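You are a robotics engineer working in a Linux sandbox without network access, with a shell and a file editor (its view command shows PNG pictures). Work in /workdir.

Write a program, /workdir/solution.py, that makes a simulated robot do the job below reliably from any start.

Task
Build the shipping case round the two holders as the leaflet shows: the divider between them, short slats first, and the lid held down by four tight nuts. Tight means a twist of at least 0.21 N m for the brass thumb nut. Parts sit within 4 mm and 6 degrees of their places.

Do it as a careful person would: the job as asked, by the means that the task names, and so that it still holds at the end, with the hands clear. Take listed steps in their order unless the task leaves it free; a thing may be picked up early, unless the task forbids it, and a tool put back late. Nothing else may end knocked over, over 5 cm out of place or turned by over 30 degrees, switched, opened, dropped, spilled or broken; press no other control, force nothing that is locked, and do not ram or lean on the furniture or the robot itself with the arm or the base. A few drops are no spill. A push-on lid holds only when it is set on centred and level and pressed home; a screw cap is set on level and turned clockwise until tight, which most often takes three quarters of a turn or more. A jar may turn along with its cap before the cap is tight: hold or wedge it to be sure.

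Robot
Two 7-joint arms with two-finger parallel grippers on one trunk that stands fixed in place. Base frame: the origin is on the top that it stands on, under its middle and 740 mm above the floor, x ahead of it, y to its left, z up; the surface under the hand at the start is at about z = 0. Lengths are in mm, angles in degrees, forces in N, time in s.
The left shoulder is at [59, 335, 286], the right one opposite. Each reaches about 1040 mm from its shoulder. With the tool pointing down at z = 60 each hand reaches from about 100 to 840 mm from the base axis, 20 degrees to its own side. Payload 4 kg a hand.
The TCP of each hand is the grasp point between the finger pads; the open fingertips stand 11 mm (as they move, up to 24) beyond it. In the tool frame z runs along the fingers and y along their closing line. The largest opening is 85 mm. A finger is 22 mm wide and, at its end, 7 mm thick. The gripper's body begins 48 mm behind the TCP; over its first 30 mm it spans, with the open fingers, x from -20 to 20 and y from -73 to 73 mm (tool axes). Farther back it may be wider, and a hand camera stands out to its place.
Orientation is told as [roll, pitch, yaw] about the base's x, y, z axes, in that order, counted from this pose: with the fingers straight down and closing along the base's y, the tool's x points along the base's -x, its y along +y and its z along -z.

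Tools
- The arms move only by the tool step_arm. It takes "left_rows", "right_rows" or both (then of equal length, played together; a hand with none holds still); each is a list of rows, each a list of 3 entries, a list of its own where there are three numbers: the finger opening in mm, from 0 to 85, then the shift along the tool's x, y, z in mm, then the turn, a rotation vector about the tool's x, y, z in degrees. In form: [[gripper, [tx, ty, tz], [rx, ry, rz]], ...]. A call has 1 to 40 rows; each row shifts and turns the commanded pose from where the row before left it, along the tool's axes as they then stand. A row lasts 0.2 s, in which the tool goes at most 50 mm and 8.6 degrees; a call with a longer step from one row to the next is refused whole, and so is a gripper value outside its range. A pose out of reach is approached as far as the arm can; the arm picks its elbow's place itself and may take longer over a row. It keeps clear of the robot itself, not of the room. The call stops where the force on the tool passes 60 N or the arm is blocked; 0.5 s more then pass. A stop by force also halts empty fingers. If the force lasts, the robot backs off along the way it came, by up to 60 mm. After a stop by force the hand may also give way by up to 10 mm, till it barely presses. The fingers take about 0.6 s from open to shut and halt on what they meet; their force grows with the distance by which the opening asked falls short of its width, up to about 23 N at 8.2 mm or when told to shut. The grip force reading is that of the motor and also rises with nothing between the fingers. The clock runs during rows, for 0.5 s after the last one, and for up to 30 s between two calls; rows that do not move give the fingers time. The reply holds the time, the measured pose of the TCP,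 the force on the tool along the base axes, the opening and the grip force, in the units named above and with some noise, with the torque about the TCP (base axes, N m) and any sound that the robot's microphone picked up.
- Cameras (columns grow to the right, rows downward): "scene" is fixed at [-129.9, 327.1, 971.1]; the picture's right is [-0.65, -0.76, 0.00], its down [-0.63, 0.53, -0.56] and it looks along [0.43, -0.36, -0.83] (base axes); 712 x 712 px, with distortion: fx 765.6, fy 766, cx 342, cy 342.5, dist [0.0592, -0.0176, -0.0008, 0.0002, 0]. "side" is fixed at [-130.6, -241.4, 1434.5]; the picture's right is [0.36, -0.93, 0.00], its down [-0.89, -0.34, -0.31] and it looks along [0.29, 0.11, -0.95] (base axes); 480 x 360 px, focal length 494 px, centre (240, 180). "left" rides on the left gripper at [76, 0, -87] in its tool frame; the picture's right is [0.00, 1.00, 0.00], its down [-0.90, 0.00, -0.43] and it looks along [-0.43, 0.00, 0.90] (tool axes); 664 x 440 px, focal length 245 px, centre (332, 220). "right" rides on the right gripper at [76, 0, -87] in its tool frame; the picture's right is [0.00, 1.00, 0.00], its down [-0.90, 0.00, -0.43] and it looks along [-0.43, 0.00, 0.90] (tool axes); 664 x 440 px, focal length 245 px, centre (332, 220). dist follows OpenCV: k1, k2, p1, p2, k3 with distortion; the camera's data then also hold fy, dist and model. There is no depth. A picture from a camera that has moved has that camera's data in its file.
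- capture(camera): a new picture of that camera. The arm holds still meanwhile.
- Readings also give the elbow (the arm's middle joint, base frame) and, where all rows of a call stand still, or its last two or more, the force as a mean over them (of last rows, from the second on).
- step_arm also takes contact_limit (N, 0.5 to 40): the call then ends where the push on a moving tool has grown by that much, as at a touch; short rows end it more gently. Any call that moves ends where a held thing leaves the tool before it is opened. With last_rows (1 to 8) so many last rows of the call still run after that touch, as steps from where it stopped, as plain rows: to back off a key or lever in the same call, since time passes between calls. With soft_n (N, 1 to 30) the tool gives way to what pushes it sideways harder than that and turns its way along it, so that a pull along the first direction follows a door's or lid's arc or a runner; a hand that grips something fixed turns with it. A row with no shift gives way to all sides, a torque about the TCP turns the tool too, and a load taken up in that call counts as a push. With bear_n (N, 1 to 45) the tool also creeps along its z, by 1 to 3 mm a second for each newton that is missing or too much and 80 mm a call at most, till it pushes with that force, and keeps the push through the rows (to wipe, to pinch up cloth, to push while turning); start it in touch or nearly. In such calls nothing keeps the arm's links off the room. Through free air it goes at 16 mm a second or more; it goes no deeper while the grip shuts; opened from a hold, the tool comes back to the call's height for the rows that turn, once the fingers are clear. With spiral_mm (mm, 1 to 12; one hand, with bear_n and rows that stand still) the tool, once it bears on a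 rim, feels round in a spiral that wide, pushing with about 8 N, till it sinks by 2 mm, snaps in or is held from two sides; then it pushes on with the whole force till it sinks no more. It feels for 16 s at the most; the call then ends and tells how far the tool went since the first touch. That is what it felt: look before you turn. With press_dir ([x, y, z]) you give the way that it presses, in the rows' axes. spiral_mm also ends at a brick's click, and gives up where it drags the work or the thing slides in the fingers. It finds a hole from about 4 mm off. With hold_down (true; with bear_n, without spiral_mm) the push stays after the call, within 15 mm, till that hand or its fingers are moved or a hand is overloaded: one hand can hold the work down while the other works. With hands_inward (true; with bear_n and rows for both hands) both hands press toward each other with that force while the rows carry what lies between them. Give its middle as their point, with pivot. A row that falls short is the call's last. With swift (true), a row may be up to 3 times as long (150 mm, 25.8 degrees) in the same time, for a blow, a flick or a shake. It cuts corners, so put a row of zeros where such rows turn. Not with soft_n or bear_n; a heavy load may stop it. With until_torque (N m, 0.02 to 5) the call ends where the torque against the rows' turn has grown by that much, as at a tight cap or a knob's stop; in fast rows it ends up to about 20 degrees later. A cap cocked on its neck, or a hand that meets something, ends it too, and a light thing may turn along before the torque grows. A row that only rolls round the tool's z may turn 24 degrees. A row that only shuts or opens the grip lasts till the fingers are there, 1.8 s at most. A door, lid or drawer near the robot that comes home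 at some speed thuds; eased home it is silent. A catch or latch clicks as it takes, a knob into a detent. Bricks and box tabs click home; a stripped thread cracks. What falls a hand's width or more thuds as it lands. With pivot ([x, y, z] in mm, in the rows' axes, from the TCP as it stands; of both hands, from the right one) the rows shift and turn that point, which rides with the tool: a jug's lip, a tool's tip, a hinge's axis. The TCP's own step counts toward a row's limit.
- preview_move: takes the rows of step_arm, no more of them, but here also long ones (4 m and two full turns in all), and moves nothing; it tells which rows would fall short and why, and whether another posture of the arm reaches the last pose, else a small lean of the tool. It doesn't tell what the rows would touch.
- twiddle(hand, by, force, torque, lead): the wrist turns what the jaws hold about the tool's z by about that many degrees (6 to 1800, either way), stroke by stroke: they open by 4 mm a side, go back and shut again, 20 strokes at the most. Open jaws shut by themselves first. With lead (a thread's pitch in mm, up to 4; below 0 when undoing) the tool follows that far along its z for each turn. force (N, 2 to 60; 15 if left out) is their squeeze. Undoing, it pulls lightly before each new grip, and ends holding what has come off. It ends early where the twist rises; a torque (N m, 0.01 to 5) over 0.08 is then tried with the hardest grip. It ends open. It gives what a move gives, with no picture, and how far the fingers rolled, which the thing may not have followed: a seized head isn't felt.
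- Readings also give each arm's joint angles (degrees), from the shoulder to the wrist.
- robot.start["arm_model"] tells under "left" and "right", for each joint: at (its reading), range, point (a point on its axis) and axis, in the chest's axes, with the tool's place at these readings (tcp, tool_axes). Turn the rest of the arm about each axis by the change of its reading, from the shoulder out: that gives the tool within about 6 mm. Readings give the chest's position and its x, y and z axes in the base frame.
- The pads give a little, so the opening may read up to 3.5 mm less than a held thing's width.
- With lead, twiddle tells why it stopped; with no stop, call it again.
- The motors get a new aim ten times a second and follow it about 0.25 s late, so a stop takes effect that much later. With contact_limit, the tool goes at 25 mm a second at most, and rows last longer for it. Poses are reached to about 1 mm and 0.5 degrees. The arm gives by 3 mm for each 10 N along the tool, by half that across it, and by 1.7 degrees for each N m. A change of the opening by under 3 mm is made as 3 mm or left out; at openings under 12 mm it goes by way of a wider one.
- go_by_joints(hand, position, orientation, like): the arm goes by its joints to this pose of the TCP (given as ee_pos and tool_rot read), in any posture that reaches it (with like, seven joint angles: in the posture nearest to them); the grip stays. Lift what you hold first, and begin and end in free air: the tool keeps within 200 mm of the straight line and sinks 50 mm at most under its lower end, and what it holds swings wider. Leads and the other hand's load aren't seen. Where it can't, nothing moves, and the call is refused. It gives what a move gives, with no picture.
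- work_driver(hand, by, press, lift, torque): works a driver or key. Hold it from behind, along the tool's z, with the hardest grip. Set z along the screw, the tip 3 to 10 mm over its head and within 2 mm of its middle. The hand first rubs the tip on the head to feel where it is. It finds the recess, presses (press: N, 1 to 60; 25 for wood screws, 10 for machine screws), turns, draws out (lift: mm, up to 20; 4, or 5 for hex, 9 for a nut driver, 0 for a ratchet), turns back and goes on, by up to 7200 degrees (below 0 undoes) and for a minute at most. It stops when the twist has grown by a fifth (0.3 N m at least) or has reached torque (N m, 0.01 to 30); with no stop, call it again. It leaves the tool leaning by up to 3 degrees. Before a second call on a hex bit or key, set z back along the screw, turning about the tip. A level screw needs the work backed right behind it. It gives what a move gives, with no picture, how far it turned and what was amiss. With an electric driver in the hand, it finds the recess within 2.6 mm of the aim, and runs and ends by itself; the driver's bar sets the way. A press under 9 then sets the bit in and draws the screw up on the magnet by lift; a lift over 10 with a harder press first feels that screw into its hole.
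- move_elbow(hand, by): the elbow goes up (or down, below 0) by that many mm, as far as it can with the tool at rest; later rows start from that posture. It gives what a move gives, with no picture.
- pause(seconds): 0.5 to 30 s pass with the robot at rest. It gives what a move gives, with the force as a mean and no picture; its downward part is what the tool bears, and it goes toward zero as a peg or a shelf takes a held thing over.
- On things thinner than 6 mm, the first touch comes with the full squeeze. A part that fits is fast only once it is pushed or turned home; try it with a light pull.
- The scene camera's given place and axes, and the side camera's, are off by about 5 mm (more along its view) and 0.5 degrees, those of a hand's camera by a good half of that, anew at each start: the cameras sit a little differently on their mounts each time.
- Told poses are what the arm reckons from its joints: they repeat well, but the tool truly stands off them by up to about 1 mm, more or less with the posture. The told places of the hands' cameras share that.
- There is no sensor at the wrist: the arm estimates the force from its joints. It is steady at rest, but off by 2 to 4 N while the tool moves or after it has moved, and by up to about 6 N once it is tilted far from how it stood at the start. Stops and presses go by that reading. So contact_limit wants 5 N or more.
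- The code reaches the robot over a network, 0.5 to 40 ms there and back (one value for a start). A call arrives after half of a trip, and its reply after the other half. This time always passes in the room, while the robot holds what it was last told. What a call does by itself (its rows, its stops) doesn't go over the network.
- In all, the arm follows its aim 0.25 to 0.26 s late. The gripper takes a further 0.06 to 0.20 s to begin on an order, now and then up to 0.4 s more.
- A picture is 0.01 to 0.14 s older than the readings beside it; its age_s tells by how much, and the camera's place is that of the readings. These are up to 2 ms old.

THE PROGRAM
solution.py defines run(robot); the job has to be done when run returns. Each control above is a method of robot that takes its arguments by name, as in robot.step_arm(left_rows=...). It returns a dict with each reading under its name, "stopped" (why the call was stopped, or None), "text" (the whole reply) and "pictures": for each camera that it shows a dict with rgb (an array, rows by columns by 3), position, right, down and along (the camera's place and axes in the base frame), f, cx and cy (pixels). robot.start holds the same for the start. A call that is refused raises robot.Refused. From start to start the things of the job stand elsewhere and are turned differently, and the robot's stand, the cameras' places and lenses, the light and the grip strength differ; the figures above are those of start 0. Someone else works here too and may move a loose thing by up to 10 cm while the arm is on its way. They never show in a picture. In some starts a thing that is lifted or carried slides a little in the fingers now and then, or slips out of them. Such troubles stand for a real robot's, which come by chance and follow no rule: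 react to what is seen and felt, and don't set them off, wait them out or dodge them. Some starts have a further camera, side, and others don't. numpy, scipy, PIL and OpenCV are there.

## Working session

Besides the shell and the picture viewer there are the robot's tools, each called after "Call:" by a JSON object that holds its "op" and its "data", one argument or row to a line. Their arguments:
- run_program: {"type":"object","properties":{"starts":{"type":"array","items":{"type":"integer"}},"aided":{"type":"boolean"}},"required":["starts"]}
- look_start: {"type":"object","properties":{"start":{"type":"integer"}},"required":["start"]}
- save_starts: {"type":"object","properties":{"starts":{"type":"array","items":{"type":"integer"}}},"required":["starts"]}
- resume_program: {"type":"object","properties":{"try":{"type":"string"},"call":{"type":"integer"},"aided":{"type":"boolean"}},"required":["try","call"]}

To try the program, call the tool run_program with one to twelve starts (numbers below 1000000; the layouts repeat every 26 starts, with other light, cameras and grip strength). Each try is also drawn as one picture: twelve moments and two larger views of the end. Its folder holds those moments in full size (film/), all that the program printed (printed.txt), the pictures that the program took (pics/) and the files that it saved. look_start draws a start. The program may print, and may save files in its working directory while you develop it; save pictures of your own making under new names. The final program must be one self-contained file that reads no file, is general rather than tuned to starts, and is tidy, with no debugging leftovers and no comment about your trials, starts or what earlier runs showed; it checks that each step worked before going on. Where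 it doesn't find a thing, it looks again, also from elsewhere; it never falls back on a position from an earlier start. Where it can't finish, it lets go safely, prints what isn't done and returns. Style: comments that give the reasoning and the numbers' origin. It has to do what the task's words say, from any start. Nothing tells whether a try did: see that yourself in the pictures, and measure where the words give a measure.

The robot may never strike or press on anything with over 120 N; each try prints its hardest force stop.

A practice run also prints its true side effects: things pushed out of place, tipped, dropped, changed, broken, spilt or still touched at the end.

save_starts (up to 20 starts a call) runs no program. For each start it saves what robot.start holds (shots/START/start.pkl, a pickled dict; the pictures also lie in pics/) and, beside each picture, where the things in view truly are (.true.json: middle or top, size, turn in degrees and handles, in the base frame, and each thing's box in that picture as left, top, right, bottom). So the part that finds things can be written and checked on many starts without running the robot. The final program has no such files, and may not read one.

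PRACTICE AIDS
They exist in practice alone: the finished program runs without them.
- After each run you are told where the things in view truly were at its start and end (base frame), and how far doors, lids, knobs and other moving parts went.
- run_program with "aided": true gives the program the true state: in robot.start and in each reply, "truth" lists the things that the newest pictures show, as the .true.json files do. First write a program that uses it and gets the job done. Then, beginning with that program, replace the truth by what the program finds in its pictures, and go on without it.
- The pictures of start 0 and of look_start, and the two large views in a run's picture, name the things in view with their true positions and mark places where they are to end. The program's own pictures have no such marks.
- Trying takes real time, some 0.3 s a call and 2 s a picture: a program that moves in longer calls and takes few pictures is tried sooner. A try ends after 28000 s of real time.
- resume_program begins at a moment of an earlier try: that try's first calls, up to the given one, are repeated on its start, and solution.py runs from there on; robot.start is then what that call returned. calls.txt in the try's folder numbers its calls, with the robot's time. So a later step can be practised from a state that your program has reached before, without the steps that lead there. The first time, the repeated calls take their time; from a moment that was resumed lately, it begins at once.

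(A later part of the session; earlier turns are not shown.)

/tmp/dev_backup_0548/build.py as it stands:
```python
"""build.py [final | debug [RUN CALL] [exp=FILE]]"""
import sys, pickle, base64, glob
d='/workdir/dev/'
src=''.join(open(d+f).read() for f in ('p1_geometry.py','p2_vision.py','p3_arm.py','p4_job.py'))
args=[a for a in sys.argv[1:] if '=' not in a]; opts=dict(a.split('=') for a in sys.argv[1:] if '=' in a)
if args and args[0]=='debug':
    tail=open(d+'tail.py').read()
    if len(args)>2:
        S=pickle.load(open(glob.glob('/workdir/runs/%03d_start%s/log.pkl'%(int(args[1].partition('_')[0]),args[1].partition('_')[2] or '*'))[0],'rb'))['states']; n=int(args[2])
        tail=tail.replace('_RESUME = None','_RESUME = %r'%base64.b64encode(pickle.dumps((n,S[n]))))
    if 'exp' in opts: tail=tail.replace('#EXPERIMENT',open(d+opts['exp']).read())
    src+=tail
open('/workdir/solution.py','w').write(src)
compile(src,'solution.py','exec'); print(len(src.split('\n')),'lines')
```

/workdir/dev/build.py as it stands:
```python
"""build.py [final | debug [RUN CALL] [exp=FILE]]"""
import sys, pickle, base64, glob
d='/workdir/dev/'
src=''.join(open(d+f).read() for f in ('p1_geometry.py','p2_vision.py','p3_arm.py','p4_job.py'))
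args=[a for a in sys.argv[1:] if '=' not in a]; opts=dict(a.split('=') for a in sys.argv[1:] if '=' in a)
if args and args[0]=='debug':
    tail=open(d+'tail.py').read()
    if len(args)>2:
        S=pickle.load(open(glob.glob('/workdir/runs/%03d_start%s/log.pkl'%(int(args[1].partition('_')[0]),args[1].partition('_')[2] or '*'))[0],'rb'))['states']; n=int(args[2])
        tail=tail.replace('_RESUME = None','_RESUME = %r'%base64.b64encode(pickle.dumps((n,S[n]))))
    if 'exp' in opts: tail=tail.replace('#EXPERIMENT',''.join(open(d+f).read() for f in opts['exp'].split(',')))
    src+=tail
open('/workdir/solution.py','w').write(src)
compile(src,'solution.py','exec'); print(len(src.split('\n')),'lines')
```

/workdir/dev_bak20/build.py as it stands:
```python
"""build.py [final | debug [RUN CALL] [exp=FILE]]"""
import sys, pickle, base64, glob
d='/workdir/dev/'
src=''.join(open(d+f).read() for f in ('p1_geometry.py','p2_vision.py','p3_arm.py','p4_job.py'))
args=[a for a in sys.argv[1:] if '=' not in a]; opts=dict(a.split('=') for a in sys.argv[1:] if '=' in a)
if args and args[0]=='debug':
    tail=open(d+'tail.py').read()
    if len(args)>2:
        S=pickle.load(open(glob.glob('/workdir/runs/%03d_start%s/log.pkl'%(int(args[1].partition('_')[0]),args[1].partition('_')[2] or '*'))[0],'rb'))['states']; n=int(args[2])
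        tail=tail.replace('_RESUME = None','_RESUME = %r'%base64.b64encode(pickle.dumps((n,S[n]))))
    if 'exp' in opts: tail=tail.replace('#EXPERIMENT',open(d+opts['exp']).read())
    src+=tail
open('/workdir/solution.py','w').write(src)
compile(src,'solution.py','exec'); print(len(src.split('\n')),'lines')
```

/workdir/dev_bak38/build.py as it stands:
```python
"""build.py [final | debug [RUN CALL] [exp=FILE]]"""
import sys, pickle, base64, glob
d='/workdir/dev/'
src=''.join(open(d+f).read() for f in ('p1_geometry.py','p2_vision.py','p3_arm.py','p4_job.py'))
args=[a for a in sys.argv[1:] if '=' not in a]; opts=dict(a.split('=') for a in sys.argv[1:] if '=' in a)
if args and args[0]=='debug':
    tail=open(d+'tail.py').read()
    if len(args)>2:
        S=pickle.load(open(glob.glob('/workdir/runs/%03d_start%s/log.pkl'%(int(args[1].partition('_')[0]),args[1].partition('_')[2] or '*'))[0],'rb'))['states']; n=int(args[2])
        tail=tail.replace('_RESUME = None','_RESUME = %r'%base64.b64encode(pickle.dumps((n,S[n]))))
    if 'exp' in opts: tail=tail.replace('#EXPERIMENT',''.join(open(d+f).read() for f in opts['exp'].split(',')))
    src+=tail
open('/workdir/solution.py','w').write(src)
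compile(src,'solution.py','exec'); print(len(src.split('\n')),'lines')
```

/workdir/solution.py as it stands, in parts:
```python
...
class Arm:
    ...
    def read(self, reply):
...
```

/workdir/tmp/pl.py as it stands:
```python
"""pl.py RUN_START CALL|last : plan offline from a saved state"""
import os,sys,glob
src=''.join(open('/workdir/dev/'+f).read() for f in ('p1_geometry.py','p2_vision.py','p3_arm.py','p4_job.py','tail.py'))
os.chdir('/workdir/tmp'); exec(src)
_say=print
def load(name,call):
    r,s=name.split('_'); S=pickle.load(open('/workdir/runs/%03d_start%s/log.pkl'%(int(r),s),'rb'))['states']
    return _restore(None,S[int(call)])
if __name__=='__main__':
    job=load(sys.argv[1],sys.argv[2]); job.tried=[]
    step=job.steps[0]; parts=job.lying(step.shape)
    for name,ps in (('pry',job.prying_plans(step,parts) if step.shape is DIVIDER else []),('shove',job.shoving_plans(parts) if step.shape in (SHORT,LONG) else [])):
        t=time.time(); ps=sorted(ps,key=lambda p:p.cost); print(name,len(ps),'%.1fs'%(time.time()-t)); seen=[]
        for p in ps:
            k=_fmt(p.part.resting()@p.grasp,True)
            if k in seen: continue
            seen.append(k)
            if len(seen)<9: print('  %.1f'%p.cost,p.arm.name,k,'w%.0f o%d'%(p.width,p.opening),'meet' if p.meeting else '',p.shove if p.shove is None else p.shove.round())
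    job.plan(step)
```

View /workdir/tmp/a.jpg

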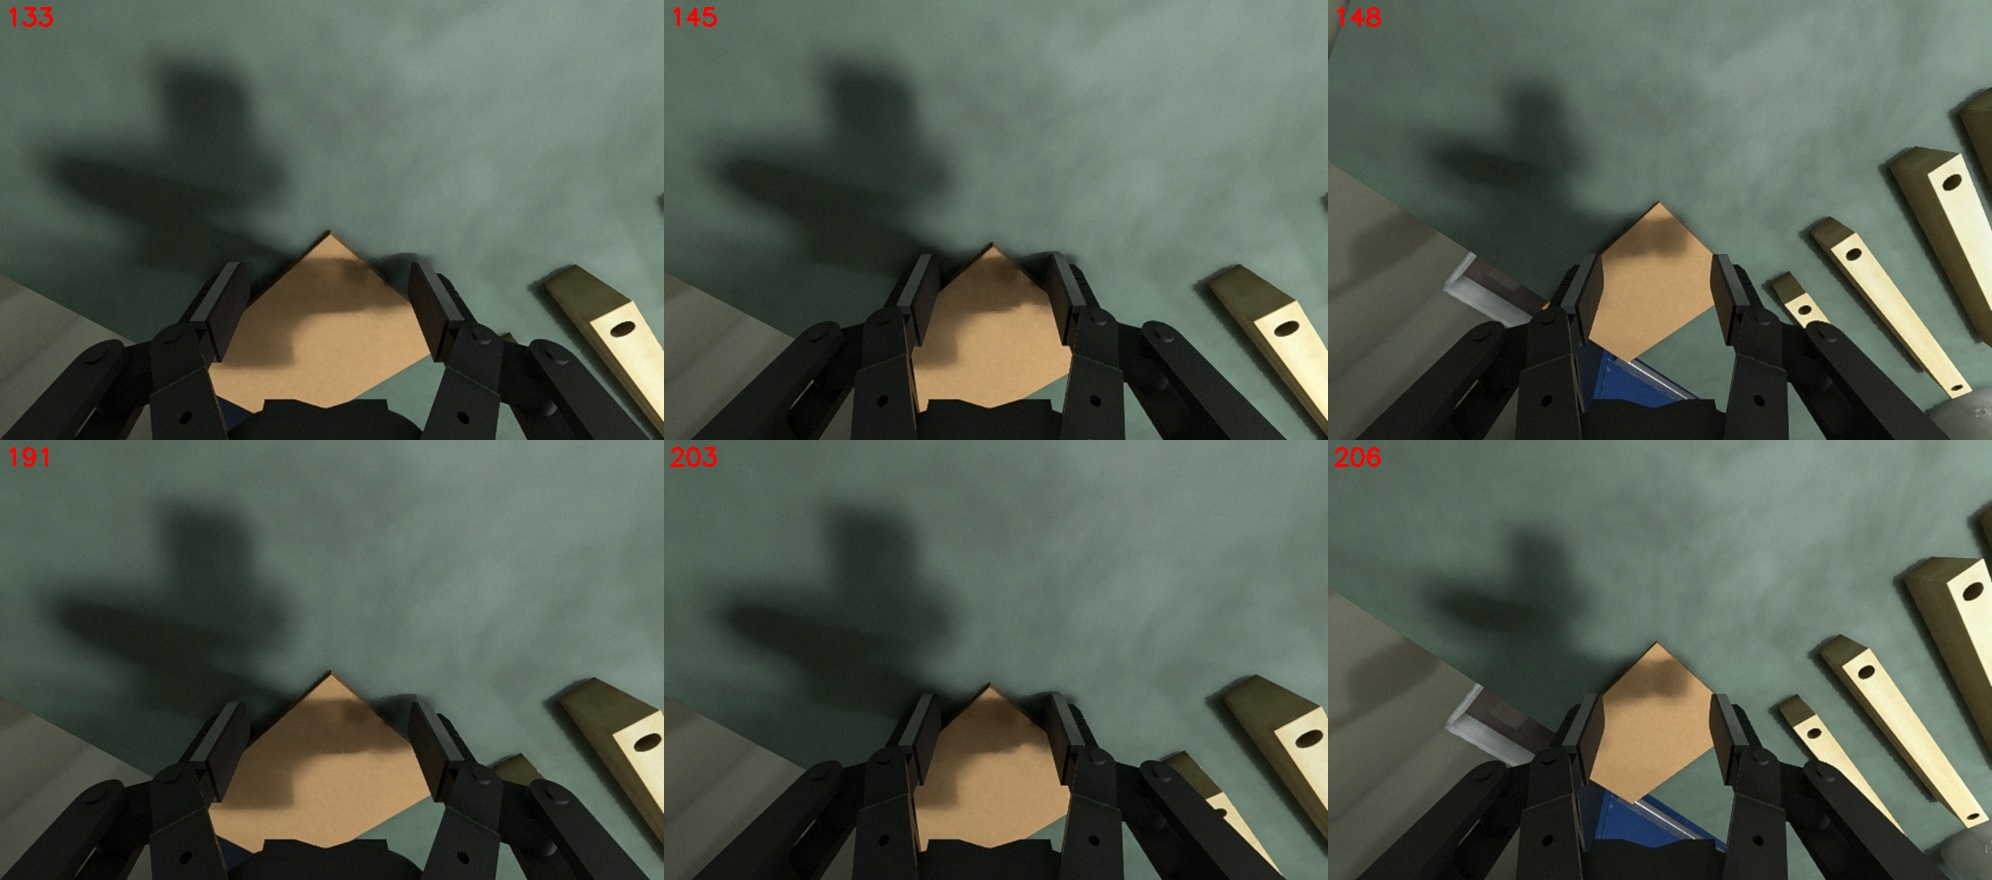

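```bash
cd /workdir && python3 dev/build.py && rm -rf dev_bak45 && cp -r dev dev_bak45 && awk 'length>120 {print FILENAME": "FNR}' solution.py; python3 - <<'E'
import re,ast
s=open('/workdir/solution.py').read(); t=ast.parse(s)
names={n.name for n in ast.walk(t) if isinstance(n,(ast.FunctionDef,ast.ClassDef))}|{n.id for n in ast.walk(t) if isinstance(n,ast.Name) and isinstance(n.ctx,ast.Store)}|{n.attr for n in ast.walk(t) if isinstance(n,ast.Attribute) and isinstance(n.ctx,ast.Store)}
print([n for n in names if len(re.findall(r'\b'+n+r'\b',s))<2])
print([l for l in s.split('\n') if re.search(r'open\(|trial|earlier run|start \d|debug',l)])
E
python3 tmp/pl.py 38_126 554 | tail -3
```

```text
1873 lines
[]
[]
  5.9 left (433.7 367.7 44.4 | 0.0 -0.0 -179.9) w0 o6  [-40.  -0.  -0.]
  5.9 left (433.7 372.7 44.4 | 0.0 -0.0 -179.9) w0 o6  [-40.  -0.  -0.]
   plan 8.1s cost 5.5 left long slat  (310.2 343.1 0.1 | -0.5 0.1 -179.9) tool (444.1 338.0 44.6 | -0.5 0.1 -179.9) w0 o6   SHOVE [-75.  -0.  -0.]
```

Call:
{"op": "run_program", "data": {
  "starts": [136,137,138,139,140,141,142,143,144,145,146,147]
}}

```text
start 136: the program ran to its end; ended at 1880 s after 1312 calls; force stops 0; side effects: none; picture: runs/046_start136/film.png
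truly, at the start (base frame, mm): case floor middle [405.0, -10.0, 99.0], turned -90.0 degrees; short slat middle [224.0, -192.0, 14.0], turned -10.0 degrees; short slat middle [234.0, -246.0, 14.0], turned 3.0 degrees; long slat middle [216.0, 152.0, 14.0], turned -6.0 degrees; long slat middle [299.0, 220.0, 14.0], turned -3.0 degrees; short slat middle [226.0, -299.0, 14.0], turned -2.0 degrees; short slat middle [209.0, -351.0, 14.0], turned -1.0 degrees; long slat middle [220.0, 268.0, 14.0], turned 0.0 degrees; long slat middle [249.0, 322.0, 14.0], turned 4.0 degrees; short slat middle [230.0, -393.0, 14.0], turned 1.0 degrees; short slat middle [249.0, -461.0, 14.0], turned -4.0 degrees; long slat middle [314.0, 384.0, 14.0], turned -1.0 degrees; long slat middle [371.0, 475.0, 14.0], turned 1.0 degrees; waxed holder middle [420.0, -242.0, 79.0], turned -64.0 degrees; waxed holder middle [450.0, -378.0, 79.0], turned -90.0 degrees; card divider middle [460.0, 262.0, 76.0], turned -88.0 degrees
truly, at the end (base frame, mm): case floor middle [407.0, -7.0, 99.0], turned -92.0 degrees; short slat middle [411.0, 96.0, 25.0], turned 178.0 degrees; short slat middle [404.0, -110.0, 25.0], turned -2.0 degrees; long slat middle [470.0, -8.0, 52.0], turned 88.0 degrees; long slat middle [470.0, -8.0, 106.0], turned 88.0 degrees; short slat middle [411.0, 96.0, 79.0], turned 178.0 degrees; short slat middle [412.0, 96.0, 133.0], turned 178.0 degrees; long slat middle [345.0, -6.0, 106.0], turned 88.0 degrees; long slat middle [345.0, -6.0, 52.0], turned 88.0 degrees; short slat middle [405.0, -111.0, 79.0], turned -2.0 degrees; short slat middle [405.0, -110.0, 133.0], turned -2.0 degrees; long slat middle [470.0, -8.0, 160.0], turned 88.0 degrees; long slat middle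 [345.0, -5.0, 160.0], turned -92.0 degrees; waxed holder middle [407.0, -54.0, 91.0], turned -91.0 degrees; waxed holder middle [410.0, 40.0, 91.0], turned -92.0 degrees; card divider middle [409.0, -7.0, 82.0], turned -2.0 degrees
Looking again: the nut slipped out of the fingers.
A nut stands fast at 0.64 N m, 1.0 mm from its seat.
Looking again: the nut slipped out of the fingers.
A nut stands fast at 0.56 N m, 1.4 mm from its seat.
A nut stands fast at 0.48 N m, 0.3 mm from its seat.
Looking again: the nut slipped out of the fingers.
Looking again: the nut slipped out of the fingers.
A nut stands fast at 0.55 N m, 1.1 mm from its seat.
A nut stands fast at 0.54 N m, 1.0 mm from its seat.
A nut stands fast at 0.46 N m, 0.8 mm from its seat.
A nut stands fast at 0.41 N m, 0.6 mm from its seat.
The case is built and its four nuts are tight.

start 137: the program ran to its end; ended at 1498 s after 1132 calls; force stops 0; side effects: none; picture: runs/046_start137/film.png
truly, at the start (base frame, mm): case floor middle [405.0, -60.0, 99.0], turned -90.0 degrees; short slat middle [226.0, -231.0, 14.0], turned 0.0 degrees; short slat middle [199.0, -289.0, 14.0], turned -2.0 degrees; long slat middle [268.0, 132.0, 14.0], turned 3.0 degrees; long slat middle [300.0, 174.0, 14.0], turned 0.0 degrees; short slat middle [214.0, -345.0, 14.0], turned -2.0 degrees; short slat middle [241.0, -400.0, 14.0], turned 3.0 degrees; long slat middle [268.0, 227.0, 14.0], turned -3.0 degrees; long slat middle [288.0, 276.0, 14.0], turned 0.0 degrees; short slat middle [213.0, -447.0, 14.0], turned 6.0 degrees; short slat middle [262.0, -533.0, 14.0], turned -2.0 degrees; long slat middle [280.0, 328.0, 14.0], turned 1.0 degrees; long slat middle [237.0, 389.0, 14.0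], turned 11.0 degrees; waxed holder middle [404.0, -270.0, 79.0], turned -102.0 degrees; waxed holder middle [516.0, -396.0, 79.0], turned -115.0 degrees; card divider middle [459.0, 204.0, 76.0], turned -94.0 degrees
truly, at the end (base frame, mm): case floor middle [404.0, -57.0, 99.0], turned -91.0 degrees; short slat middle [405.0, 46.0, 25.0], turned 178.0 degrees; short slat middle [405.0, 45.0, 79.0], turned 179.0 degrees; long slat middle [466.0, -58.0, 160.0], turned 89.0 degrees; long slat middle [342.0, -55.0, 160.0], turned 89.0 degrees; short slat middle [400.0, -160.0, 25.0], turned -1.0 degrees; short slat middle [402.0, -161.0, 79.0], turned -1.0 degrees; long slat middle [341.0, -55.0, 52.0], turned 89.0 degrees; long slat middle [467.0, -58.0, 52.0], turned 89.0 degrees; short slat middle [402.0, -160.0, 133.0], turned -2.0 degrees; short slat middle [407.0, 47.0, 133.0], turned -1.0 degrees; long slat middle [466.0, -60.0, 106.0], turned 88.0 degrees; long slat middle [342.0, -55.0, 106.0], turned 88.0 degrees; waxed holder middle [404.0, -11.0, 91.0], turned -91.0 degrees; waxed holder middle [404.0, -104.0, 91.0], turned -91.0 degrees; card divider middle [405.0, -57.0, 82.0], turned 179.0 degrees
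A nut stands fast at 0.97 N m, 0.2 mm from its seat.
A nut stands fast at 0.75 N m, 0.3 mm from its seat.
A nut stands fast at 0.77 N m, 0.0 mm from its seat.
A nut stands fast at 0.73 N m, -0.4 mm from its seat.
A nut stands fast at 0.65 N m, 0.1 mm from its seat.
A nut stands fast at 0.75 N m, 0.2 mm from its seat.
A nut stands fast at 0.59 N m, -0.2 mm from its seat.
The case is built and its four nuts are tight.

start 138: the program ran to its end; ended at 1621 s after 1216 calls; force stops 0; side effects: none; picture: runs/046_start138/film.png
truly, at the start (base frame, mm): case floor middle [405.0, -10.0, 99.0], turned -90.0 degrees; short slat middle [190.0, -185.0, 14.0], turned 3.0 degrees; short slat middle [225.0, -235.0, 14.0], turned 4.0 degrees; long slat middle [273.0, 165.0, 14.0], turned 12.0 degrees; long slat middle [310.0, 226.0, 14.0], turned 0.0 degrees; short slat middle [230.0, -301.0, 14.0], turned 5.0 degrees; short slat middle [262.0, -345.0, 14.0], turned 0.0 degrees; long slat middle [298.0, 274.0, 14.0], turned -4.0 degrees; long slat middle [282.0, 320.0, 14.0], turned 1.0 degrees; short slat middle [180.0, -391.0, 14.0], turned -7.0 degrees; short slat middle [280.0, -484.0, 14.0], turned 10.0 degrees; long slat middle [276.0, 380.0, 14.0], turned 1.0 degrees; long slat middle [293.0, 468.0, 14.0], turned -5.0 degrees; waxed holder middle [416.0, -251.0, 79.0], turned -86.0 degrees; waxed holder middle [550.0, -376.0, 79.0], turned -116.0 degrees; card divider middle [468.0, 263.0, 76.0], turned -94.0 degrees
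truly, at the end (base frame, mm): case floor middle [393.0, 6.0, 99.0], turned -103.0 degrees; short slat middle [418.0, 106.0, 79.0], turned 166.0 degrees; short slat middle [418.0, 107.0, 25.0], turned 167.0 degrees; long slat middle [454.0, -9.0, 52.0], turned 77.0 degrees; long slat middle [334.0, 21.0, 52.0], turned 77.0 degrees; short slat middle [369.0, -94.0, 79.0], turned -14.0 degrees; short slat middle [370.0, -96.0, 25.0], turned -13.0 degrees; long slat middle [454.0, -10.0, 106.0], turned 76.0 degrees; long slat middle [332.0, 21.0, 106.0], turned 77.0 degrees; short slat middle [417.0, 106.0, 133.0], turned 167.0 degrees; short slat middle [369.0, -94.0, 133.0], turned -14.0 degrees; long slat middle [334.0, 20.0, 160.0], turned 76.0 degrees; waxed holder middle [405.0, 52.0, 91.0], turned -103.0 degrees; waxed holder middle [384.0, -40.0, 91.0], turned -103.0 degrees; card divider middle [393.0, 6.0, 82.0], turned 167.0 degrees; case lid middle [394.0, 5.0, 189.0], turned -103.0 degrees
A nut stands fast at 0.36 N m, -1.3 mm from its seat.
Looking again: the fingers didn't close on the nut.
A nut stands fast at 0.35 N m, -0.7 mm from its seat.
A nut stands fast at 0.35 N m, 0.4 mm from its seat.
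A nut stands fast at 0.32 N m, 0.4 mm from its seat.
A nut stands fast at 0.43 N m, -1.1 mm from its seat.
A nut stands fast at 0.35 N m, -0.8 mm from its seat.
A nut stands fast at 0.41 N m, -0.1 mm from its seat.
The case is built and its four nuts are tight.

start 139: the program ran to its end; ended at 1715 s after 1189 calls; force stops 0; side effects: none; picture: runs/046_start139/film.png
truly, at the start (base frame, mm): case floor middle [405.0, 90.0, 99.0], turned -90.0 degrees; short slat middle [198.0, -64.0, 14.0], turned -7.0 degrees; short slat middle [269.0, -145.0, 14.0], turned -4.0 degrees; long slat middle [306.0, 276.0, 14.0], turned -3.0 degrees; long slat middle [257.0, 326.0, 14.0], turned 0.0 degrees; short slat middle [214.0, -187.0, 14.0], turned -3.0 degrees; short slat middle [190.0, -240.0, 14.0], turned 1.0 degrees; long slat middle [269.0, 379.0, 14.0], turned -2.0 degrees; long slat middle [288.0, 427.0, 14.0], turned -3.0 degrees; short slat middle [278.0, -291.0, 14.0], turned -4.0 degrees; short slat middle [227.0, -344.0, 14.0], turned -6.0 degrees; long slat middle [253.0, 481.0, 14.0], turned -3.0 degrees; long slat middle [255.0, 555.0, 14.0], turned -6.0 degrees; waxed holder middle [427.0, -139.0, 79.0], turned -95.0 degrees; waxed holder middle [494.0, -251.0, 79.0], turned -95.0 degrees; card divider middle [538.0, 339.0, 76.0], turned -60.0 degrees
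truly, at the end (base frame, mm): case floor middle [404.0, 94.0, 99.0], turned -90.0 degrees; short slat middle [403.0, 196.0, 25.0], turned 180.0 degrees; short slat middle [404.0, 198.0, 79.0], turned 180.0 degrees; long slat middle [341.0, 94.0, 52.0], turned 90.0 degrees; long slat middle [467.0, 94.0, 106.0], turned 90.0 degrees; short slat middle [404.0, -9.0, 79.0], turned 0.0 degrees; short slat middle [403.0, -8.0, 133.0], turned 180.0 degrees; long slat middle [465.0, 93.0, 52.0], turned 90.0 degrees; long slat middle [341.0, 93.0, 106.0], turned 90.0 degrees; short slat middle [404.0, -9.0, 25.0], turned -1.0 degrees; short slat middle [405.0, 197.0, 133.0], turned 180.0 degrees; long slat middle [342.0, 94.0, 160.0], turned 90.0 degrees; long slat middle [466.0, 93.0, 160.0], turned 90.0 degrees; waxed holder middle [403.0, 140.0, 91.0], turned -90.0 degrees; waxed holder middle [405.0, 48.0, 91.0], turned -90.0 degrees; card divider middle [404.0, 93.0, 82.0], turned 0.0 degrees
Looking again: the long slat isn't where it was.
Looking again: the long slat slipped out of the fingers.
A nut stands fast at 0.41 N m, 0.2 mm from its seat.
A nut stands fast at 0.68 N m, 0.3 mm from its seat.
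A nut stands fast at 0.51 N m, -0.7 mm from its seat.
A nut stands fast at 0.40 N m, -1.0 mm from its seat.
A nut stands fast at 0.45 N m, -0.3 mm from its seat.
A nut stands fast at 0.31 N m, -0.3 mm from its seat.
A nut stands fast at 0.48 N m, -1.1 mm from its seat.
The case is built and its four nuts are tight.

start 140: the program ran to its end; ended at 1480 s after 1079 calls; force stops 0; side effects: none; picture: runs/046_start140/film.png
truly, at the start (base frame, mm): case floor middle [405.0, -110.0, 99.0], turned -90.0 degrees; short slat middle [292.0, -272.0, 14.0], turned 0.0 degrees; short slat middle [256.0, -346.0, 14.0], turned 1.0 degrees; long slat middle [223.0, 65.0, 14.0], turned 1.0 degrees; long slat middle [257.0, 126.0, 14.0], turned 5.0 degrees; short slat middle [226.0, -394.0, 14.0], turned -3.0 degrees; short slat middle [210.0, -438.0, 14.0], turned 2.0 degrees; long slat middle [300.0, 173.0, 14.0], turned 0.0 degrees; long slat middle [262.0, 217.0, 14.0], turned 1.0 degrees; short slat middle [241.0, -497.0, 14.0], turned -4.0 degrees; short slat middle [221.0, -563.0, 14.0], turned -8.0 degrees; long slat middle [290.0, 270.0, 14.0], turned -6.0 degrees; long slat middle [249.0, 351.0, 14.0], turned -10.0 degrees; waxed holder middle [404.0, -351.0, 79.0], turned -103.0 degrees; waxed holder middle [434.0, -460.0, 79.0], turned -93.0 degrees; card divider middle [433.0, 94.0, 76.0], turned -75.0 degrees
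truly, at the end (base frame, mm): case floor middle [404.0, -105.0, 99.0], turned -92.0 degrees; short slat middle [401.0, -208.0, 25.0], turned -2.0 degrees; short slat middle [406.0, -2.0, 25.0], turned -2.0 degrees; long slat middle [465.0, -107.0, 52.0], turned 88.0 degrees; long slat middle [465.0, -106.0, 106.0], turned 88.0 degrees; short slat middle [406.0, -1.0, 79.0], turned -2.0 degrees; short slat middle [400.0, -208.0, 79.0], turned -2.0 degrees; long slat middle [465.0, -108.0, 160.0], turned 88.0 degrees; long slat middle [342.0, -102.0, 106.0], turned 88.0 degrees; short slat middle [401.0, -208.0, 133.0], turned -1.0 degrees; short slat middle [407.0, -2.0, 133.0], turned -2.0 degrees; long slat middle [341.0, -102.0, 52.0], turned 88.0 degrees; long slat middle [341.0, -103.0, 160.0], turned 88.0 degrees; waxed holder middle [405.0, -60.0, 91.0], turned -92.0 degrees; waxed holder middle [401.0, -151.0, 91.0], turned -92.0 degrees; card divider middle [403.0, -105.0, 82.0], turned -2.0 degrees
A nut stands fast at 0.50 N m, 0.3 mm from its seat.
A nut stands fast at 0.47 N m, 0.2 mm from its seat.
A nut stands fast at 0.46 N m, 0.5 mm from its seat.
A nut stands fast at 0.37 N m, 0.2 mm from its seat.
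A nut stands fast at 0.45 N m, 0.7 mm from its seat.
A nut stands fast at 0.38 N m, 0.1 mm from its seat.
A nut stands fast at 0.31 N m, 0.4 mm from its seat.
The case is built and its four nuts are tight.

start 141: the program ran to its end; ended at 1506 s after 1156 calls; force stops 0; side effects: none; picture: runs/046_start141/film.png
truly, at the start (base frame, mm): case floor middle [399.0, -103.0, 99.0], turned -91.0 degrees; short slat middle [212.0, -302.0, 14.0], turned 3.0 degrees; short slat middle [251.0, -352.0, 14.0], turned 4.0 degrees; long slat middle [284.0, 85.0, 14.0], turned 2.0 degrees; long slat middle [295.0, 130.0, 14.0], turned 2.0 degrees; short slat middle [252.0, -393.0, 14.0], turned 0.0 degrees; short slat middle [264.0, -455.0, 14.0], turned 2.0 degrees; long slat middle [272.0, 177.0, 14.0], turned 4.0 degrees; long slat middle [302.0, 227.0, 14.0], turned -2.0 degrees; short slat middle [268.0, -500.0, 14.0], turned -5.0 degrees; short slat middle [299.0, -542.0, 14.0], turned 0.0 degrees; long slat middle [275.0, 277.0, 14.0], turned 4.0 degrees; long slat middle [286.0, 349.0, 14.0], turned -12.0 degrees; waxed holder middle [407.0, -333.0, 79.0], turned -51.0 degrees; waxed holder middle [477.0, -472.0, 79.0], turned -94.0 degrees; card divider middle [449.0, 134.0, 76.0], turned -91.0 degrees
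truly, at the end (base frame, mm): case floor middle [399.0, -101.0, 99.0], turned -93.0 degrees; short slat middle [405.0, 1.0, 25.0], turned 178.0 degrees; short slat middle [394.0, -203.0, 25.0], turned -2.0 degrees; long slat middle [337.0, -97.0, 106.0], turned 87.0 degrees; long slat middle [462.0, -103.0, 160.0], turned 87.0 degrees; short slat middle [403.0, 3.0, 79.0], turned -3.0 degrees; short slat middle [403.0, 1.0, 133.0], turned -3.0 degrees; long slat middle [336.0, -97.0, 52.0], turned 87.0 degrees; long slat middle [462.0, -103.0, 106.0], turned 87.0 degrees; short slat middle [394.0, -203.0, 133.0], turned -3.0 degrees; short slat middle [395.0, -205.0, 79.0], turned -3.0 degrees; long slat middle [462.0, -104.0, 52.0], turned 87.0 degrees; long slat middle [337.0, -98.0, 160.0], turned 87.0 degrees; waxed holder middle [396.0, -148.0, 91.0], turned -92.0 degrees; waxed holder middle [400.0, -55.0, 91.0], turned -93.0 degrees; card divider middle [399.0, -101.0, 82.0], turned -3.0 degrees
A nut stands fast at 0.31 N m, 1.1 mm from its seat.
A nut stands fast at 0.41 N m, 1.2 mm from its seat.
A nut stands fast at 0.35 N m, -0.1 mm from its seat.
A nut stands fast at 0.32 N m, 0.0 mm from its seat.
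A nut stands fast at 0.36 N m, 1.0 mm from its seat.
A nut stands fast at 0.35 N m, 0.9 mm from its seat.
A nut stands fast at 0.29 N m, 0.4 mm from its seat.
The case is built and its four nuts are tight.

start 142: the program ran to its end; ended at 1807 s after 1231 calls; force stops 0; side effects: none; picture: runs/046_start142/film.png
truly, at the start (base frame, mm): case floor middle [401.0, 7.0, 99.0], turned -91.0 degrees; short slat middle [185.0, -190.0, 14.0], turned 9.0 degrees; short slat middle [229.0, -254.0, 14.0], turned 1.0 degrees; long slat middle [252.0, 178.0, 14.0], turned 4.0 degrees; long slat middle [300.0, 224.0, 14.0], turned 0.0 degrees; short slat middle [229.0, -295.0, 14.0], turned 5.0 degrees; short slat middle [236.0, -350.0, 14.0], turned -6.0 degrees; long slat middle [276.0, 275.0, 14.0], turned -1.0 degrees; long slat middle [297.0, 325.0, 14.0], turned -2.0 degrees; short slat middle [252.0, -391.0, 14.0], turned 0.0 degrees; short slat middle [281.0, -433.0, 14.0], turned 0.0 degrees; long slat middle [300.0, 371.0, 14.0], turned 0.0 degrees; long slat middle [399.0, 478.0, 14.0], turned 13.0 degrees; waxed holder middle [417.0, -217.0, 79.0], turned -107.0 degrees; waxed holder middle [407.0, -340.0, 79.0], turned -102.0 degrees; card divider middle [473.0, 238.0, 76.0], turned -91.0 degrees
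truly, at the end (base frame, mm): case floor middle [401.0, 9.0, 99.0], turned -92.0 degrees; short slat middle [403.0, 112.0, 25.0], turned 179.0 degrees; short slat middle [398.0, -95.0, 25.0], turned -1.0 degrees; long slat middle [338.0, 11.0, 52.0], turned 89.0 degrees; long slat middle [463.0, 7.0, 106.0], turned 88.0 degrees; short slat middle [403.0, 111.0, 79.0], turned 178.0 degrees; short slat middle [398.0, -95.0, 79.0], turned -1.0 degrees; long slat middle [462.0, 7.0, 52.0], turned 89.0 degrees; long slat middle [463.0, 7.0, 160.0], turned 88.0 degrees; short slat middle [403.0, 112.0, 133.0], turned 178.0 degrees; short slat middle [399.0, -95.0, 133.0], turned -1.0 degrees; long slat middle [339.0, 11.0, 160.0], turned 88.0 degrees; long slat middle [340.0, 11.0, 106.0], turned 88.0 degrees; waxed holder middle [402.0, 54.0, 91.0], turned -91.0 degrees; waxed holder middle [400.0, -38.0, 91.0], turned -91.0 degrees; card divider middle [403.0, 9.0, 82.0], turned -2.0 degrees
Looking again: the short slat isn't where it was.
A nut stands fast at 0.53 N m, -0.8 mm from its seat.
A nut stands fast at 0.55 N m, -0.8 mm from its seat.
A nut stands fast at 0.68 N m, 0.1 mm from its seat.
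Looking again: the nut slipped out of the fingers.
Looking again: no nut can be had.
Looking again: the nut isn't where it was.
Looking again: no nut can be had.
Looking again: no nut can be had.
Looking again: no nut can be had.
Looking again: no nut can be had.
Not done: nut, tightening of a nut, tightening of a nut, tightening of a nut.

start 143: the program ran to its end; ended at 1565 s after 1200 calls; force stops 0; side effects: none; picture: runs/046_start143/film.png
truly, at the start (base frame, mm): case floor middle [405.0, -60.0, 99.0], turned -90.0 degrees; short slat middle [211.0, -230.0, 14.0], turned -15.0 degrees; short slat middle [248.0, -298.0, 14.0], turned -5.0 degrees; long slat middle [267.0, 118.0, 14.0], turned -2.0 degrees; long slat middle [286.0, 176.0, 14.0], turned 7.0 degrees; short slat middle [232.0, -343.0, 14.0], turned -2.0 degrees; short slat middle [199.0, -400.0, 14.0], turned 3.0 degrees; long slat middle [300.0, 223.0, 14.0], turned 0.0 degrees; long slat middle [297.0, 271.0, 14.0], turned -2.0 degrees; short slat middle [237.0, -449.0, 14.0], turned 1.0 degrees; short slat middle [238.0, -525.0, 14.0], turned 18.0 degrees; long slat middle [291.0, 332.0, 14.0], turned 0.0 degrees; long slat middle [270.0, 389.0, 14.0], turned -4.0 degrees; waxed holder middle [415.0, -250.0, 79.0], turned -74.0 degrees; waxed holder middle [498.0, -388.0, 79.0], turned -76.0 degrees; card divider middle [457.0, 127.0, 76.0], turned -79.0 degrees
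truly, at the end (base frame, mm): case floor middle [404.0, -57.0, 99.0], turned -91.0 degrees; short slat middle [405.0, 45.0, 79.0], turned 179.0 degrees; short slat middle [404.0, 46.0, 25.0], turned 179.0 degrees; long slat middle [465.0, -57.0, 52.0], turned 89.0 degrees; long slat middle [343.0, -57.0, 106.0], turned 90.0 degrees; short slat middle [403.0, -160.0, 25.0], turned -1.0 degrees; short slat middle [406.0, 46.0, 133.0], turned 179.0 degrees; long slat middle [466.0, -59.0, 160.0], turned 89.0 degrees; long slat middle [466.0, -58.0, 106.0], turned 89.0 degrees; short slat middle [404.0, -161.0, 79.0], turned -1.0 degrees; short slat middle [403.0, -160.0, 133.0], turned 179.0 degrees; long slat middle [342.0, -57.0, 52.0], turned 89.0 degrees; long slat middle [342.0, -57.0, 160.0], turned 89.0 degrees; waxed holder middle [403.0, -104.0, 91.0], turned -91.0 degrees; waxed holder middle [405.0, -11.0, 91.0], turned -90.0 degrees; card divider middle [402.0, -57.0, 82.0], turned -1.0 degrees
A nut stands fast at 0.35 N m, 0.3 mm from its seat.
A nut stands fast at 0.33 N m, 0.4 mm from its seat.
A nut stands fast at 0.37 N m, -1.9 mm from its seat.
A nut stands fast at 0.40 N m, -1.5 mm from its seat.
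A nut stands fast at 0.49 N m, 0.5 mm from its seat.
A nut stands fast at 0.49 N m, 0.4 mm from its seat.
A nut stands fast at 0.40 N m, -2.2 mm from its seat.
The case is built and its four nuts are tight.

start 144: the program ran to its end; ended at 1881 s after 1241 calls; force stops 0; side effects: none; picture: runs/046_start144/film.png
truly, at the start (base frame, mm): case floor middle [395.0, 85.0, 99.0], turned -90.0 degrees; short slat middle [252.0, -98.0, 14.0], turned -10.0 degrees; short slat middle [252.0, -144.0, 14.0], turned 0.0 degrees; long slat middle [300.0, 275.0, 14.0], turned 0.0 degrees; long slat middle [275.0, 326.0, 14.0], turned -6.0 degrees; short slat middle [312.0, -190.0, 14.0], turned 3.0 degrees; short slat middle [255.0, -246.0, 14.0], turned 7.0 degrees; long slat middle [300.0, 373.0, 14.0], turned 0.0 degrees; long slat middle [300.0, 422.0, 14.0], turned 0.0 degrees; short slat middle [213.0, -301.0, 14.0], turned 3.0 degrees; short slat middle [309.0, -398.0, 14.0], turned 26.0 degrees; long slat middle [213.0, 474.0, 14.0], turned 2.0 degrees; long slat middle [224.0, 548.0, 14.0], turned 13.0 degrees; waxed holder middle [417.0, -100.0, 79.0], turned -96.0 degrees; waxed holder middle [484.0, -247.0, 79.0], turned -85.0 degrees; card divider middle [460.0, 359.0, 76.0], turned -78.0 degrees
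truly, at the end (base frame, mm): case floor middle [394.0, 86.0, 99.0], turned -90.0 degrees; short slat middle [393.0, -18.0, 25.0], turned 0.0 degrees; short slat middle [395.0, 189.0, 133.0], turned 180.0 degrees; long slat middle [456.0, 85.0, 52.0], turned 90.0 degrees; long slat middle [331.0, 87.0, 52.0], turned 90.0 degrees; short slat middle [394.0, -18.0, 133.0], turned 0.0 degrees; short slat middle [395.0, 188.0, 25.0], turned 180.0 degrees; long slat middle [455.0, 85.0, 106.0], turned 90.0 degrees; long slat middle [332.0, 87.0, 106.0], turned 90.0 degrees; short slat middle [395.0, 189.0, 79.0], turned 179.0 degrees; short slat middle [392.0, -18.0, 79.0], turned 0.0 degrees; long slat middle [457.0, 86.0, 160.0], turned 90.0 degrees; long slat middle [332.0, 87.0, 160.0], turned 89.0 degrees; waxed holder middle [395.0, 39.0, 91.0], turned -90.0 degrees; waxed holder middle [395.0, 132.0, 91.0], turned -90.0 degrees; card divider middle [395.0, 85.0, 82.0], turned 180.0 degrees
Looking again: the divider slipped out of the fingers.
Looking again: the short slat isn't where it was.
Looking again: the short slat isn't where it was.
Looking again: the short slat isn't where it was.
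A nut stands fast at 0.40 N m, 0.0 mm from its seat.
A nut stands fast at 0.48 N m, 0.2 mm from its seat.
A nut stands fast at 0.43 N m, -1.0 mm from its seat.
Looking again: the nut slipped out of the fingers.
A nut stands fast at 0.45 N m, -0.9 mm from its seat.
A nut stands fast at 0.35 N m, -0.1 mm from its seat.
A nut stands fast at 0.50 N m, 0.3 mm from its seat.
A nut stands fast at 0.44 N m, -0.5 mm from its seat.
The case is built and its four nuts are tight.

start 145: the program ran to its end; ended at 1493 s after 1151 calls; force stops 0; side effects: none; picture: runs/046_start145/film.png
truly, at the start (base frame, mm): case floor middle [405.0, -110.0, 99.0], turned -90.0 degrees; short slat middle [248.0, -299.0, 14.0], turned 7.0 degrees; short slat middle [254.0, -348.0, 14.0], turned 1.0 degrees; long slat middle [286.0, 72.0, 14.0], turned -7.0 degrees; long slat middle [264.0, 125.0, 14.0], turned 2.0 degrees; short slat middle [227.0, -387.0, 14.0], turned 3.0 degrees; short slat middle [294.0, -447.0, 14.0], turned 6.0 degrees; long slat middle [224.0, 185.0, 14.0], turned -1.0 degrees; long slat middle [275.0, 231.0, 14.0], turned 0.0 degrees; short slat middle [257.0, -498.0, 14.0], turned 6.0 degrees; short slat middle [252.0, -577.0, 14.0], turned 6.0 degrees; long slat middle [302.0, 278.0, 14.0], turned -4.0 degrees; long slat middle [278.0, 338.0, 14.0], turned 2.0 degrees; waxed holder middle [422.0, -321.0, 79.0], turned -11.0 degrees; waxed holder middle [532.0, -449.0, 79.0], turned -80.0 degrees; card divider middle [508.0, 164.0, 76.0], turned -101.0 degrees
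truly, at the end (base frame, mm): case floor middle [405.0, -109.0, 99.0], turned -91.0 degrees; short slat middle [407.0, -7.0, 25.0], turned -1.0 degrees; short slat middle [407.0, -7.0, 79.0], turned -1.0 degrees; long slat middle [343.0, -109.0, 52.0], turned 89.0 degrees; long slat middle [467.0, -109.0, 52.0], turned 90.0 degrees; short slat middle [405.0, -213.0, 79.0], turned 0.0 degrees; short slat middle [406.0, -6.0, 133.0], turned -1.0 degrees; long slat middle [467.0, -109.0, 160.0], turned 89.0 degrees; long slat middle [342.0, -107.0, 106.0], turned 89.0 degrees; short slat middle [405.0, -212.0, 133.0], turned 0.0 degrees; short slat middle [404.0, -212.0, 25.0], turned -1.0 degrees; long slat middle [343.0, -108.0, 160.0], turned 89.0 degrees; long slat middle [467.0, -110.0, 106.0], turned 90.0 degrees; waxed holder middle [406.0, -156.0, 91.0], turned 90.0 degrees; waxed holder middle [405.0, -61.0, 91.0], turned -91.0 degrees; card divider middle [406.0, -109.0, 82.0], turned 179.0 degrees
A nut stands fast at 0.67 N m, 1.0 mm from its seat.
A nut stands fast at 0.65 N m, 0.8 mm from its seat.
A nut stands fast at 0.67 N m, -0.7 mm from its seat.
A nut stands fast at 0.91 N m, -0.2 mm from its seat.
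A nut stands fast at 0.72 N m, 1.0 mm from its seat.
A nut stands fast at 0.75 N m, 0.9 mm from its seat.
A nut stands fast at 0.77 N m, -0.3 mm from its seat.
The case is built and its four nuts are tight.

start 146: the program ran to its end; ended at 1510 s after 1118 calls; force stops 0; side effects: none; picture: runs/046_start146/film.png
truly, at the start (base frame, mm): case floor middle [399.0, -111.0, 99.0], turned -92.0 degrees; short slat middle [207.0, -272.0, 14.0], turned -11.0 degrees; short slat middle [249.0, -342.0, 14.0], turned -7.0 degrees; long slat middle [282.0, 81.0, 14.0], turned 2.0 degrees; long slat middle [267.0, 124.0, 14.0], turned 0.0 degrees; short slat middle [181.0, -393.0, 14.0], turned 5.0 degrees; short slat middle [243.0, -446.0, 14.0], turned 4.0 degrees; long slat middle [205.0, 175.0, 14.0], turned 1.0 degrees; long slat middle [293.0, 235.0, 14.0], turned -1.0 degrees; short slat middle [226.0, -497.0, 14.0], turned 4.0 degrees; short slat middle [225.0, -567.0, 14.0], turned 24.0 degrees; long slat middle [300.0, 271.0, 14.0], turned 0.0 degrees; long slat middle [348.0, 375.0, 14.0], turned -3.0 degrees; waxed holder middle [423.0, -331.0, 79.0], turned -96.0 degrees; waxed holder middle [439.0, -465.0, 79.0], turned -90.0 degrees; card divider middle [445.0, 162.0, 76.0], turned -56.0 degrees
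truly, at the end (base frame, mm): case floor middle [400.0, -110.0, 99.0], turned -92.0 degrees; short slat middle [406.0, -6.0, 79.0], turned 177.0 degrees; short slat middle [396.0, -212.0, 25.0], turned -3.0 degrees; long slat middle [461.0, -111.0, 106.0], turned 87.0 degrees; long slat middle [337.0, -107.0, 52.0], turned 87.0 degrees; short slat middle [405.0, -6.0, 133.0], turned 178.0 degrees; short slat middle [396.0, -213.0, 79.0], turned -3.0 degrees; long slat middle [463.0, -112.0, 52.0], turned 87.0 degrees; long slat middle [462.0, -112.0, 160.0], turned 88.0 degrees; short slat middle [396.0, -212.0, 133.0], turned -2.0 degrees; short slat middle [405.0, -6.0, 25.0], turned -2.0 degrees; long slat middle [338.0, -107.0, 160.0], turned 88.0 degrees; long slat middle [338.0, -106.0, 106.0], turned 88.0 degrees; waxed holder middle [404.0, -63.0, 91.0], turned -92.0 degrees; waxed holder middle [399.0, -157.0, 91.0], turned -92.0 degrees; card divider middle [401.0, -110.0, 82.0], turned -2.0 degrees
A nut stands fast at 0.46 N m, 0.3 mm from its seat.
A nut stands fast at 0.63 N m, 0.5 mm from its seat.
A nut stands fast at 0.51 N m, 0.2 mm from its seat.
A nut stands fast at 0.51 N m, -0.1 mm from its seat.
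A nut stands fast at 0.39 N m, 0.5 mm from its seat.
A nut stands fast at 0.65 N m, 0.2 mm from its seat.
A nut stands fast at 0.34 N m, -0.1 mm from its seat.
The case is built and its four nuts are tight.

start 147: the program ran to its end; ended at 1428 s after 1007 calls; force stops 0; side effects: none; picture: runs/046_start147/film.png
truly, at the start (base frame, mm): case floor middle [404.0, 76.0, 99.0], turned -90.0 degrees; short slat middle [261.0, -92.0, 14.0], turned 5.0 degrees; short slat middle [217.0, -147.0, 14.0], turned 8.0 degrees; long slat middle [286.0, 249.0, 14.0], turned 0.0 degrees; long slat middle [283.0, 309.0, 14.0], turned -10.0 degrees; short slat middle [245.0, -199.0, 14.0], turned -3.0 degrees; short slat middle [243.0, -251.0, 14.0], turned 0.0 degrees; long slat middle [303.0, 374.0, 14.0], turned -1.0 degrees; long slat middle [252.0, 425.0, 14.0], turned 1.0 degrees; short slat middle [266.0, -294.0, 14.0], turned -1.0 degrees; short slat middle [361.0, -375.0, 14.0], turned 28.0 degrees; long slat middle [300.0, 471.0, 14.0], turned 0.0 degrees; long slat middle [318.0, 579.0, 14.0], turned -34.0 degrees; waxed holder middle [411.0, -155.0, 79.0], turned -88.0 degrees; waxed holder middle [545.0, -275.0, 79.0], turned -66.0 degrees; card divider middle [465.0, 340.0, 76.0], turned -90.0 degrees
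truly, at the end (base frame, mm): case floor middle [402.0, 79.0, 99.0], turned -92.0 degrees; short slat middle [407.0, 181.0, 79.0], turned 178.0 degrees; short slat middle [400.0, -24.0, 25.0], turned -2.0 degrees; long slat middle [340.0, 82.0, 52.0], turned 88.0 degrees; long slat middle [464.0, 77.0, 106.0], turned 88.0 degrees; short slat middle [405.0, 182.0, 25.0], turned 178.0 degrees; short slat middle [406.0, 183.0, 133.0], turned 178.0 degrees; long slat middle [341.0, 81.0, 106.0], turned 89.0 degrees; long slat middle [464.0, 78.0, 160.0], turned 88.0 degrees; short slat middle [399.0, -25.0, 79.0], turned -2.0 degrees; short slat middle [399.0, -23.0, 133.0], turned -2.0 degrees; long slat middle [340.0, 82.0, 160.0], turned 88.0 degrees; long slat middle [465.0, 78.0, 52.0], turned -92.0 degrees; waxed holder middle [404.0, 125.0, 91.0], turned -91.0 degrees; waxed holder middle [402.0, 32.0, 91.0], turned -92.0 degrees; card divider middle [403.0, 78.0, 82.0], turned -2.0 degrees
A nut stands fast at 0.68 N m, 0.7 mm from its seat.
A nut stands fast at 0.70 N m, 1.0 mm from its seat.
A nut stands fast at 0.58 N m, -0.6 mm from its seat.
A nut stands fast at 0.60 N m, -0.3 mm from its seat.
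A nut stands fast at 0.64 N m, 0.9 mm from its seat.
A nut stands fast at 0.62 N m, 0.5 mm from its seat.
A nut stands fast at 0.57 N m, -0.8 mm from its seat.
The case is built and its four nuts are tight.
```

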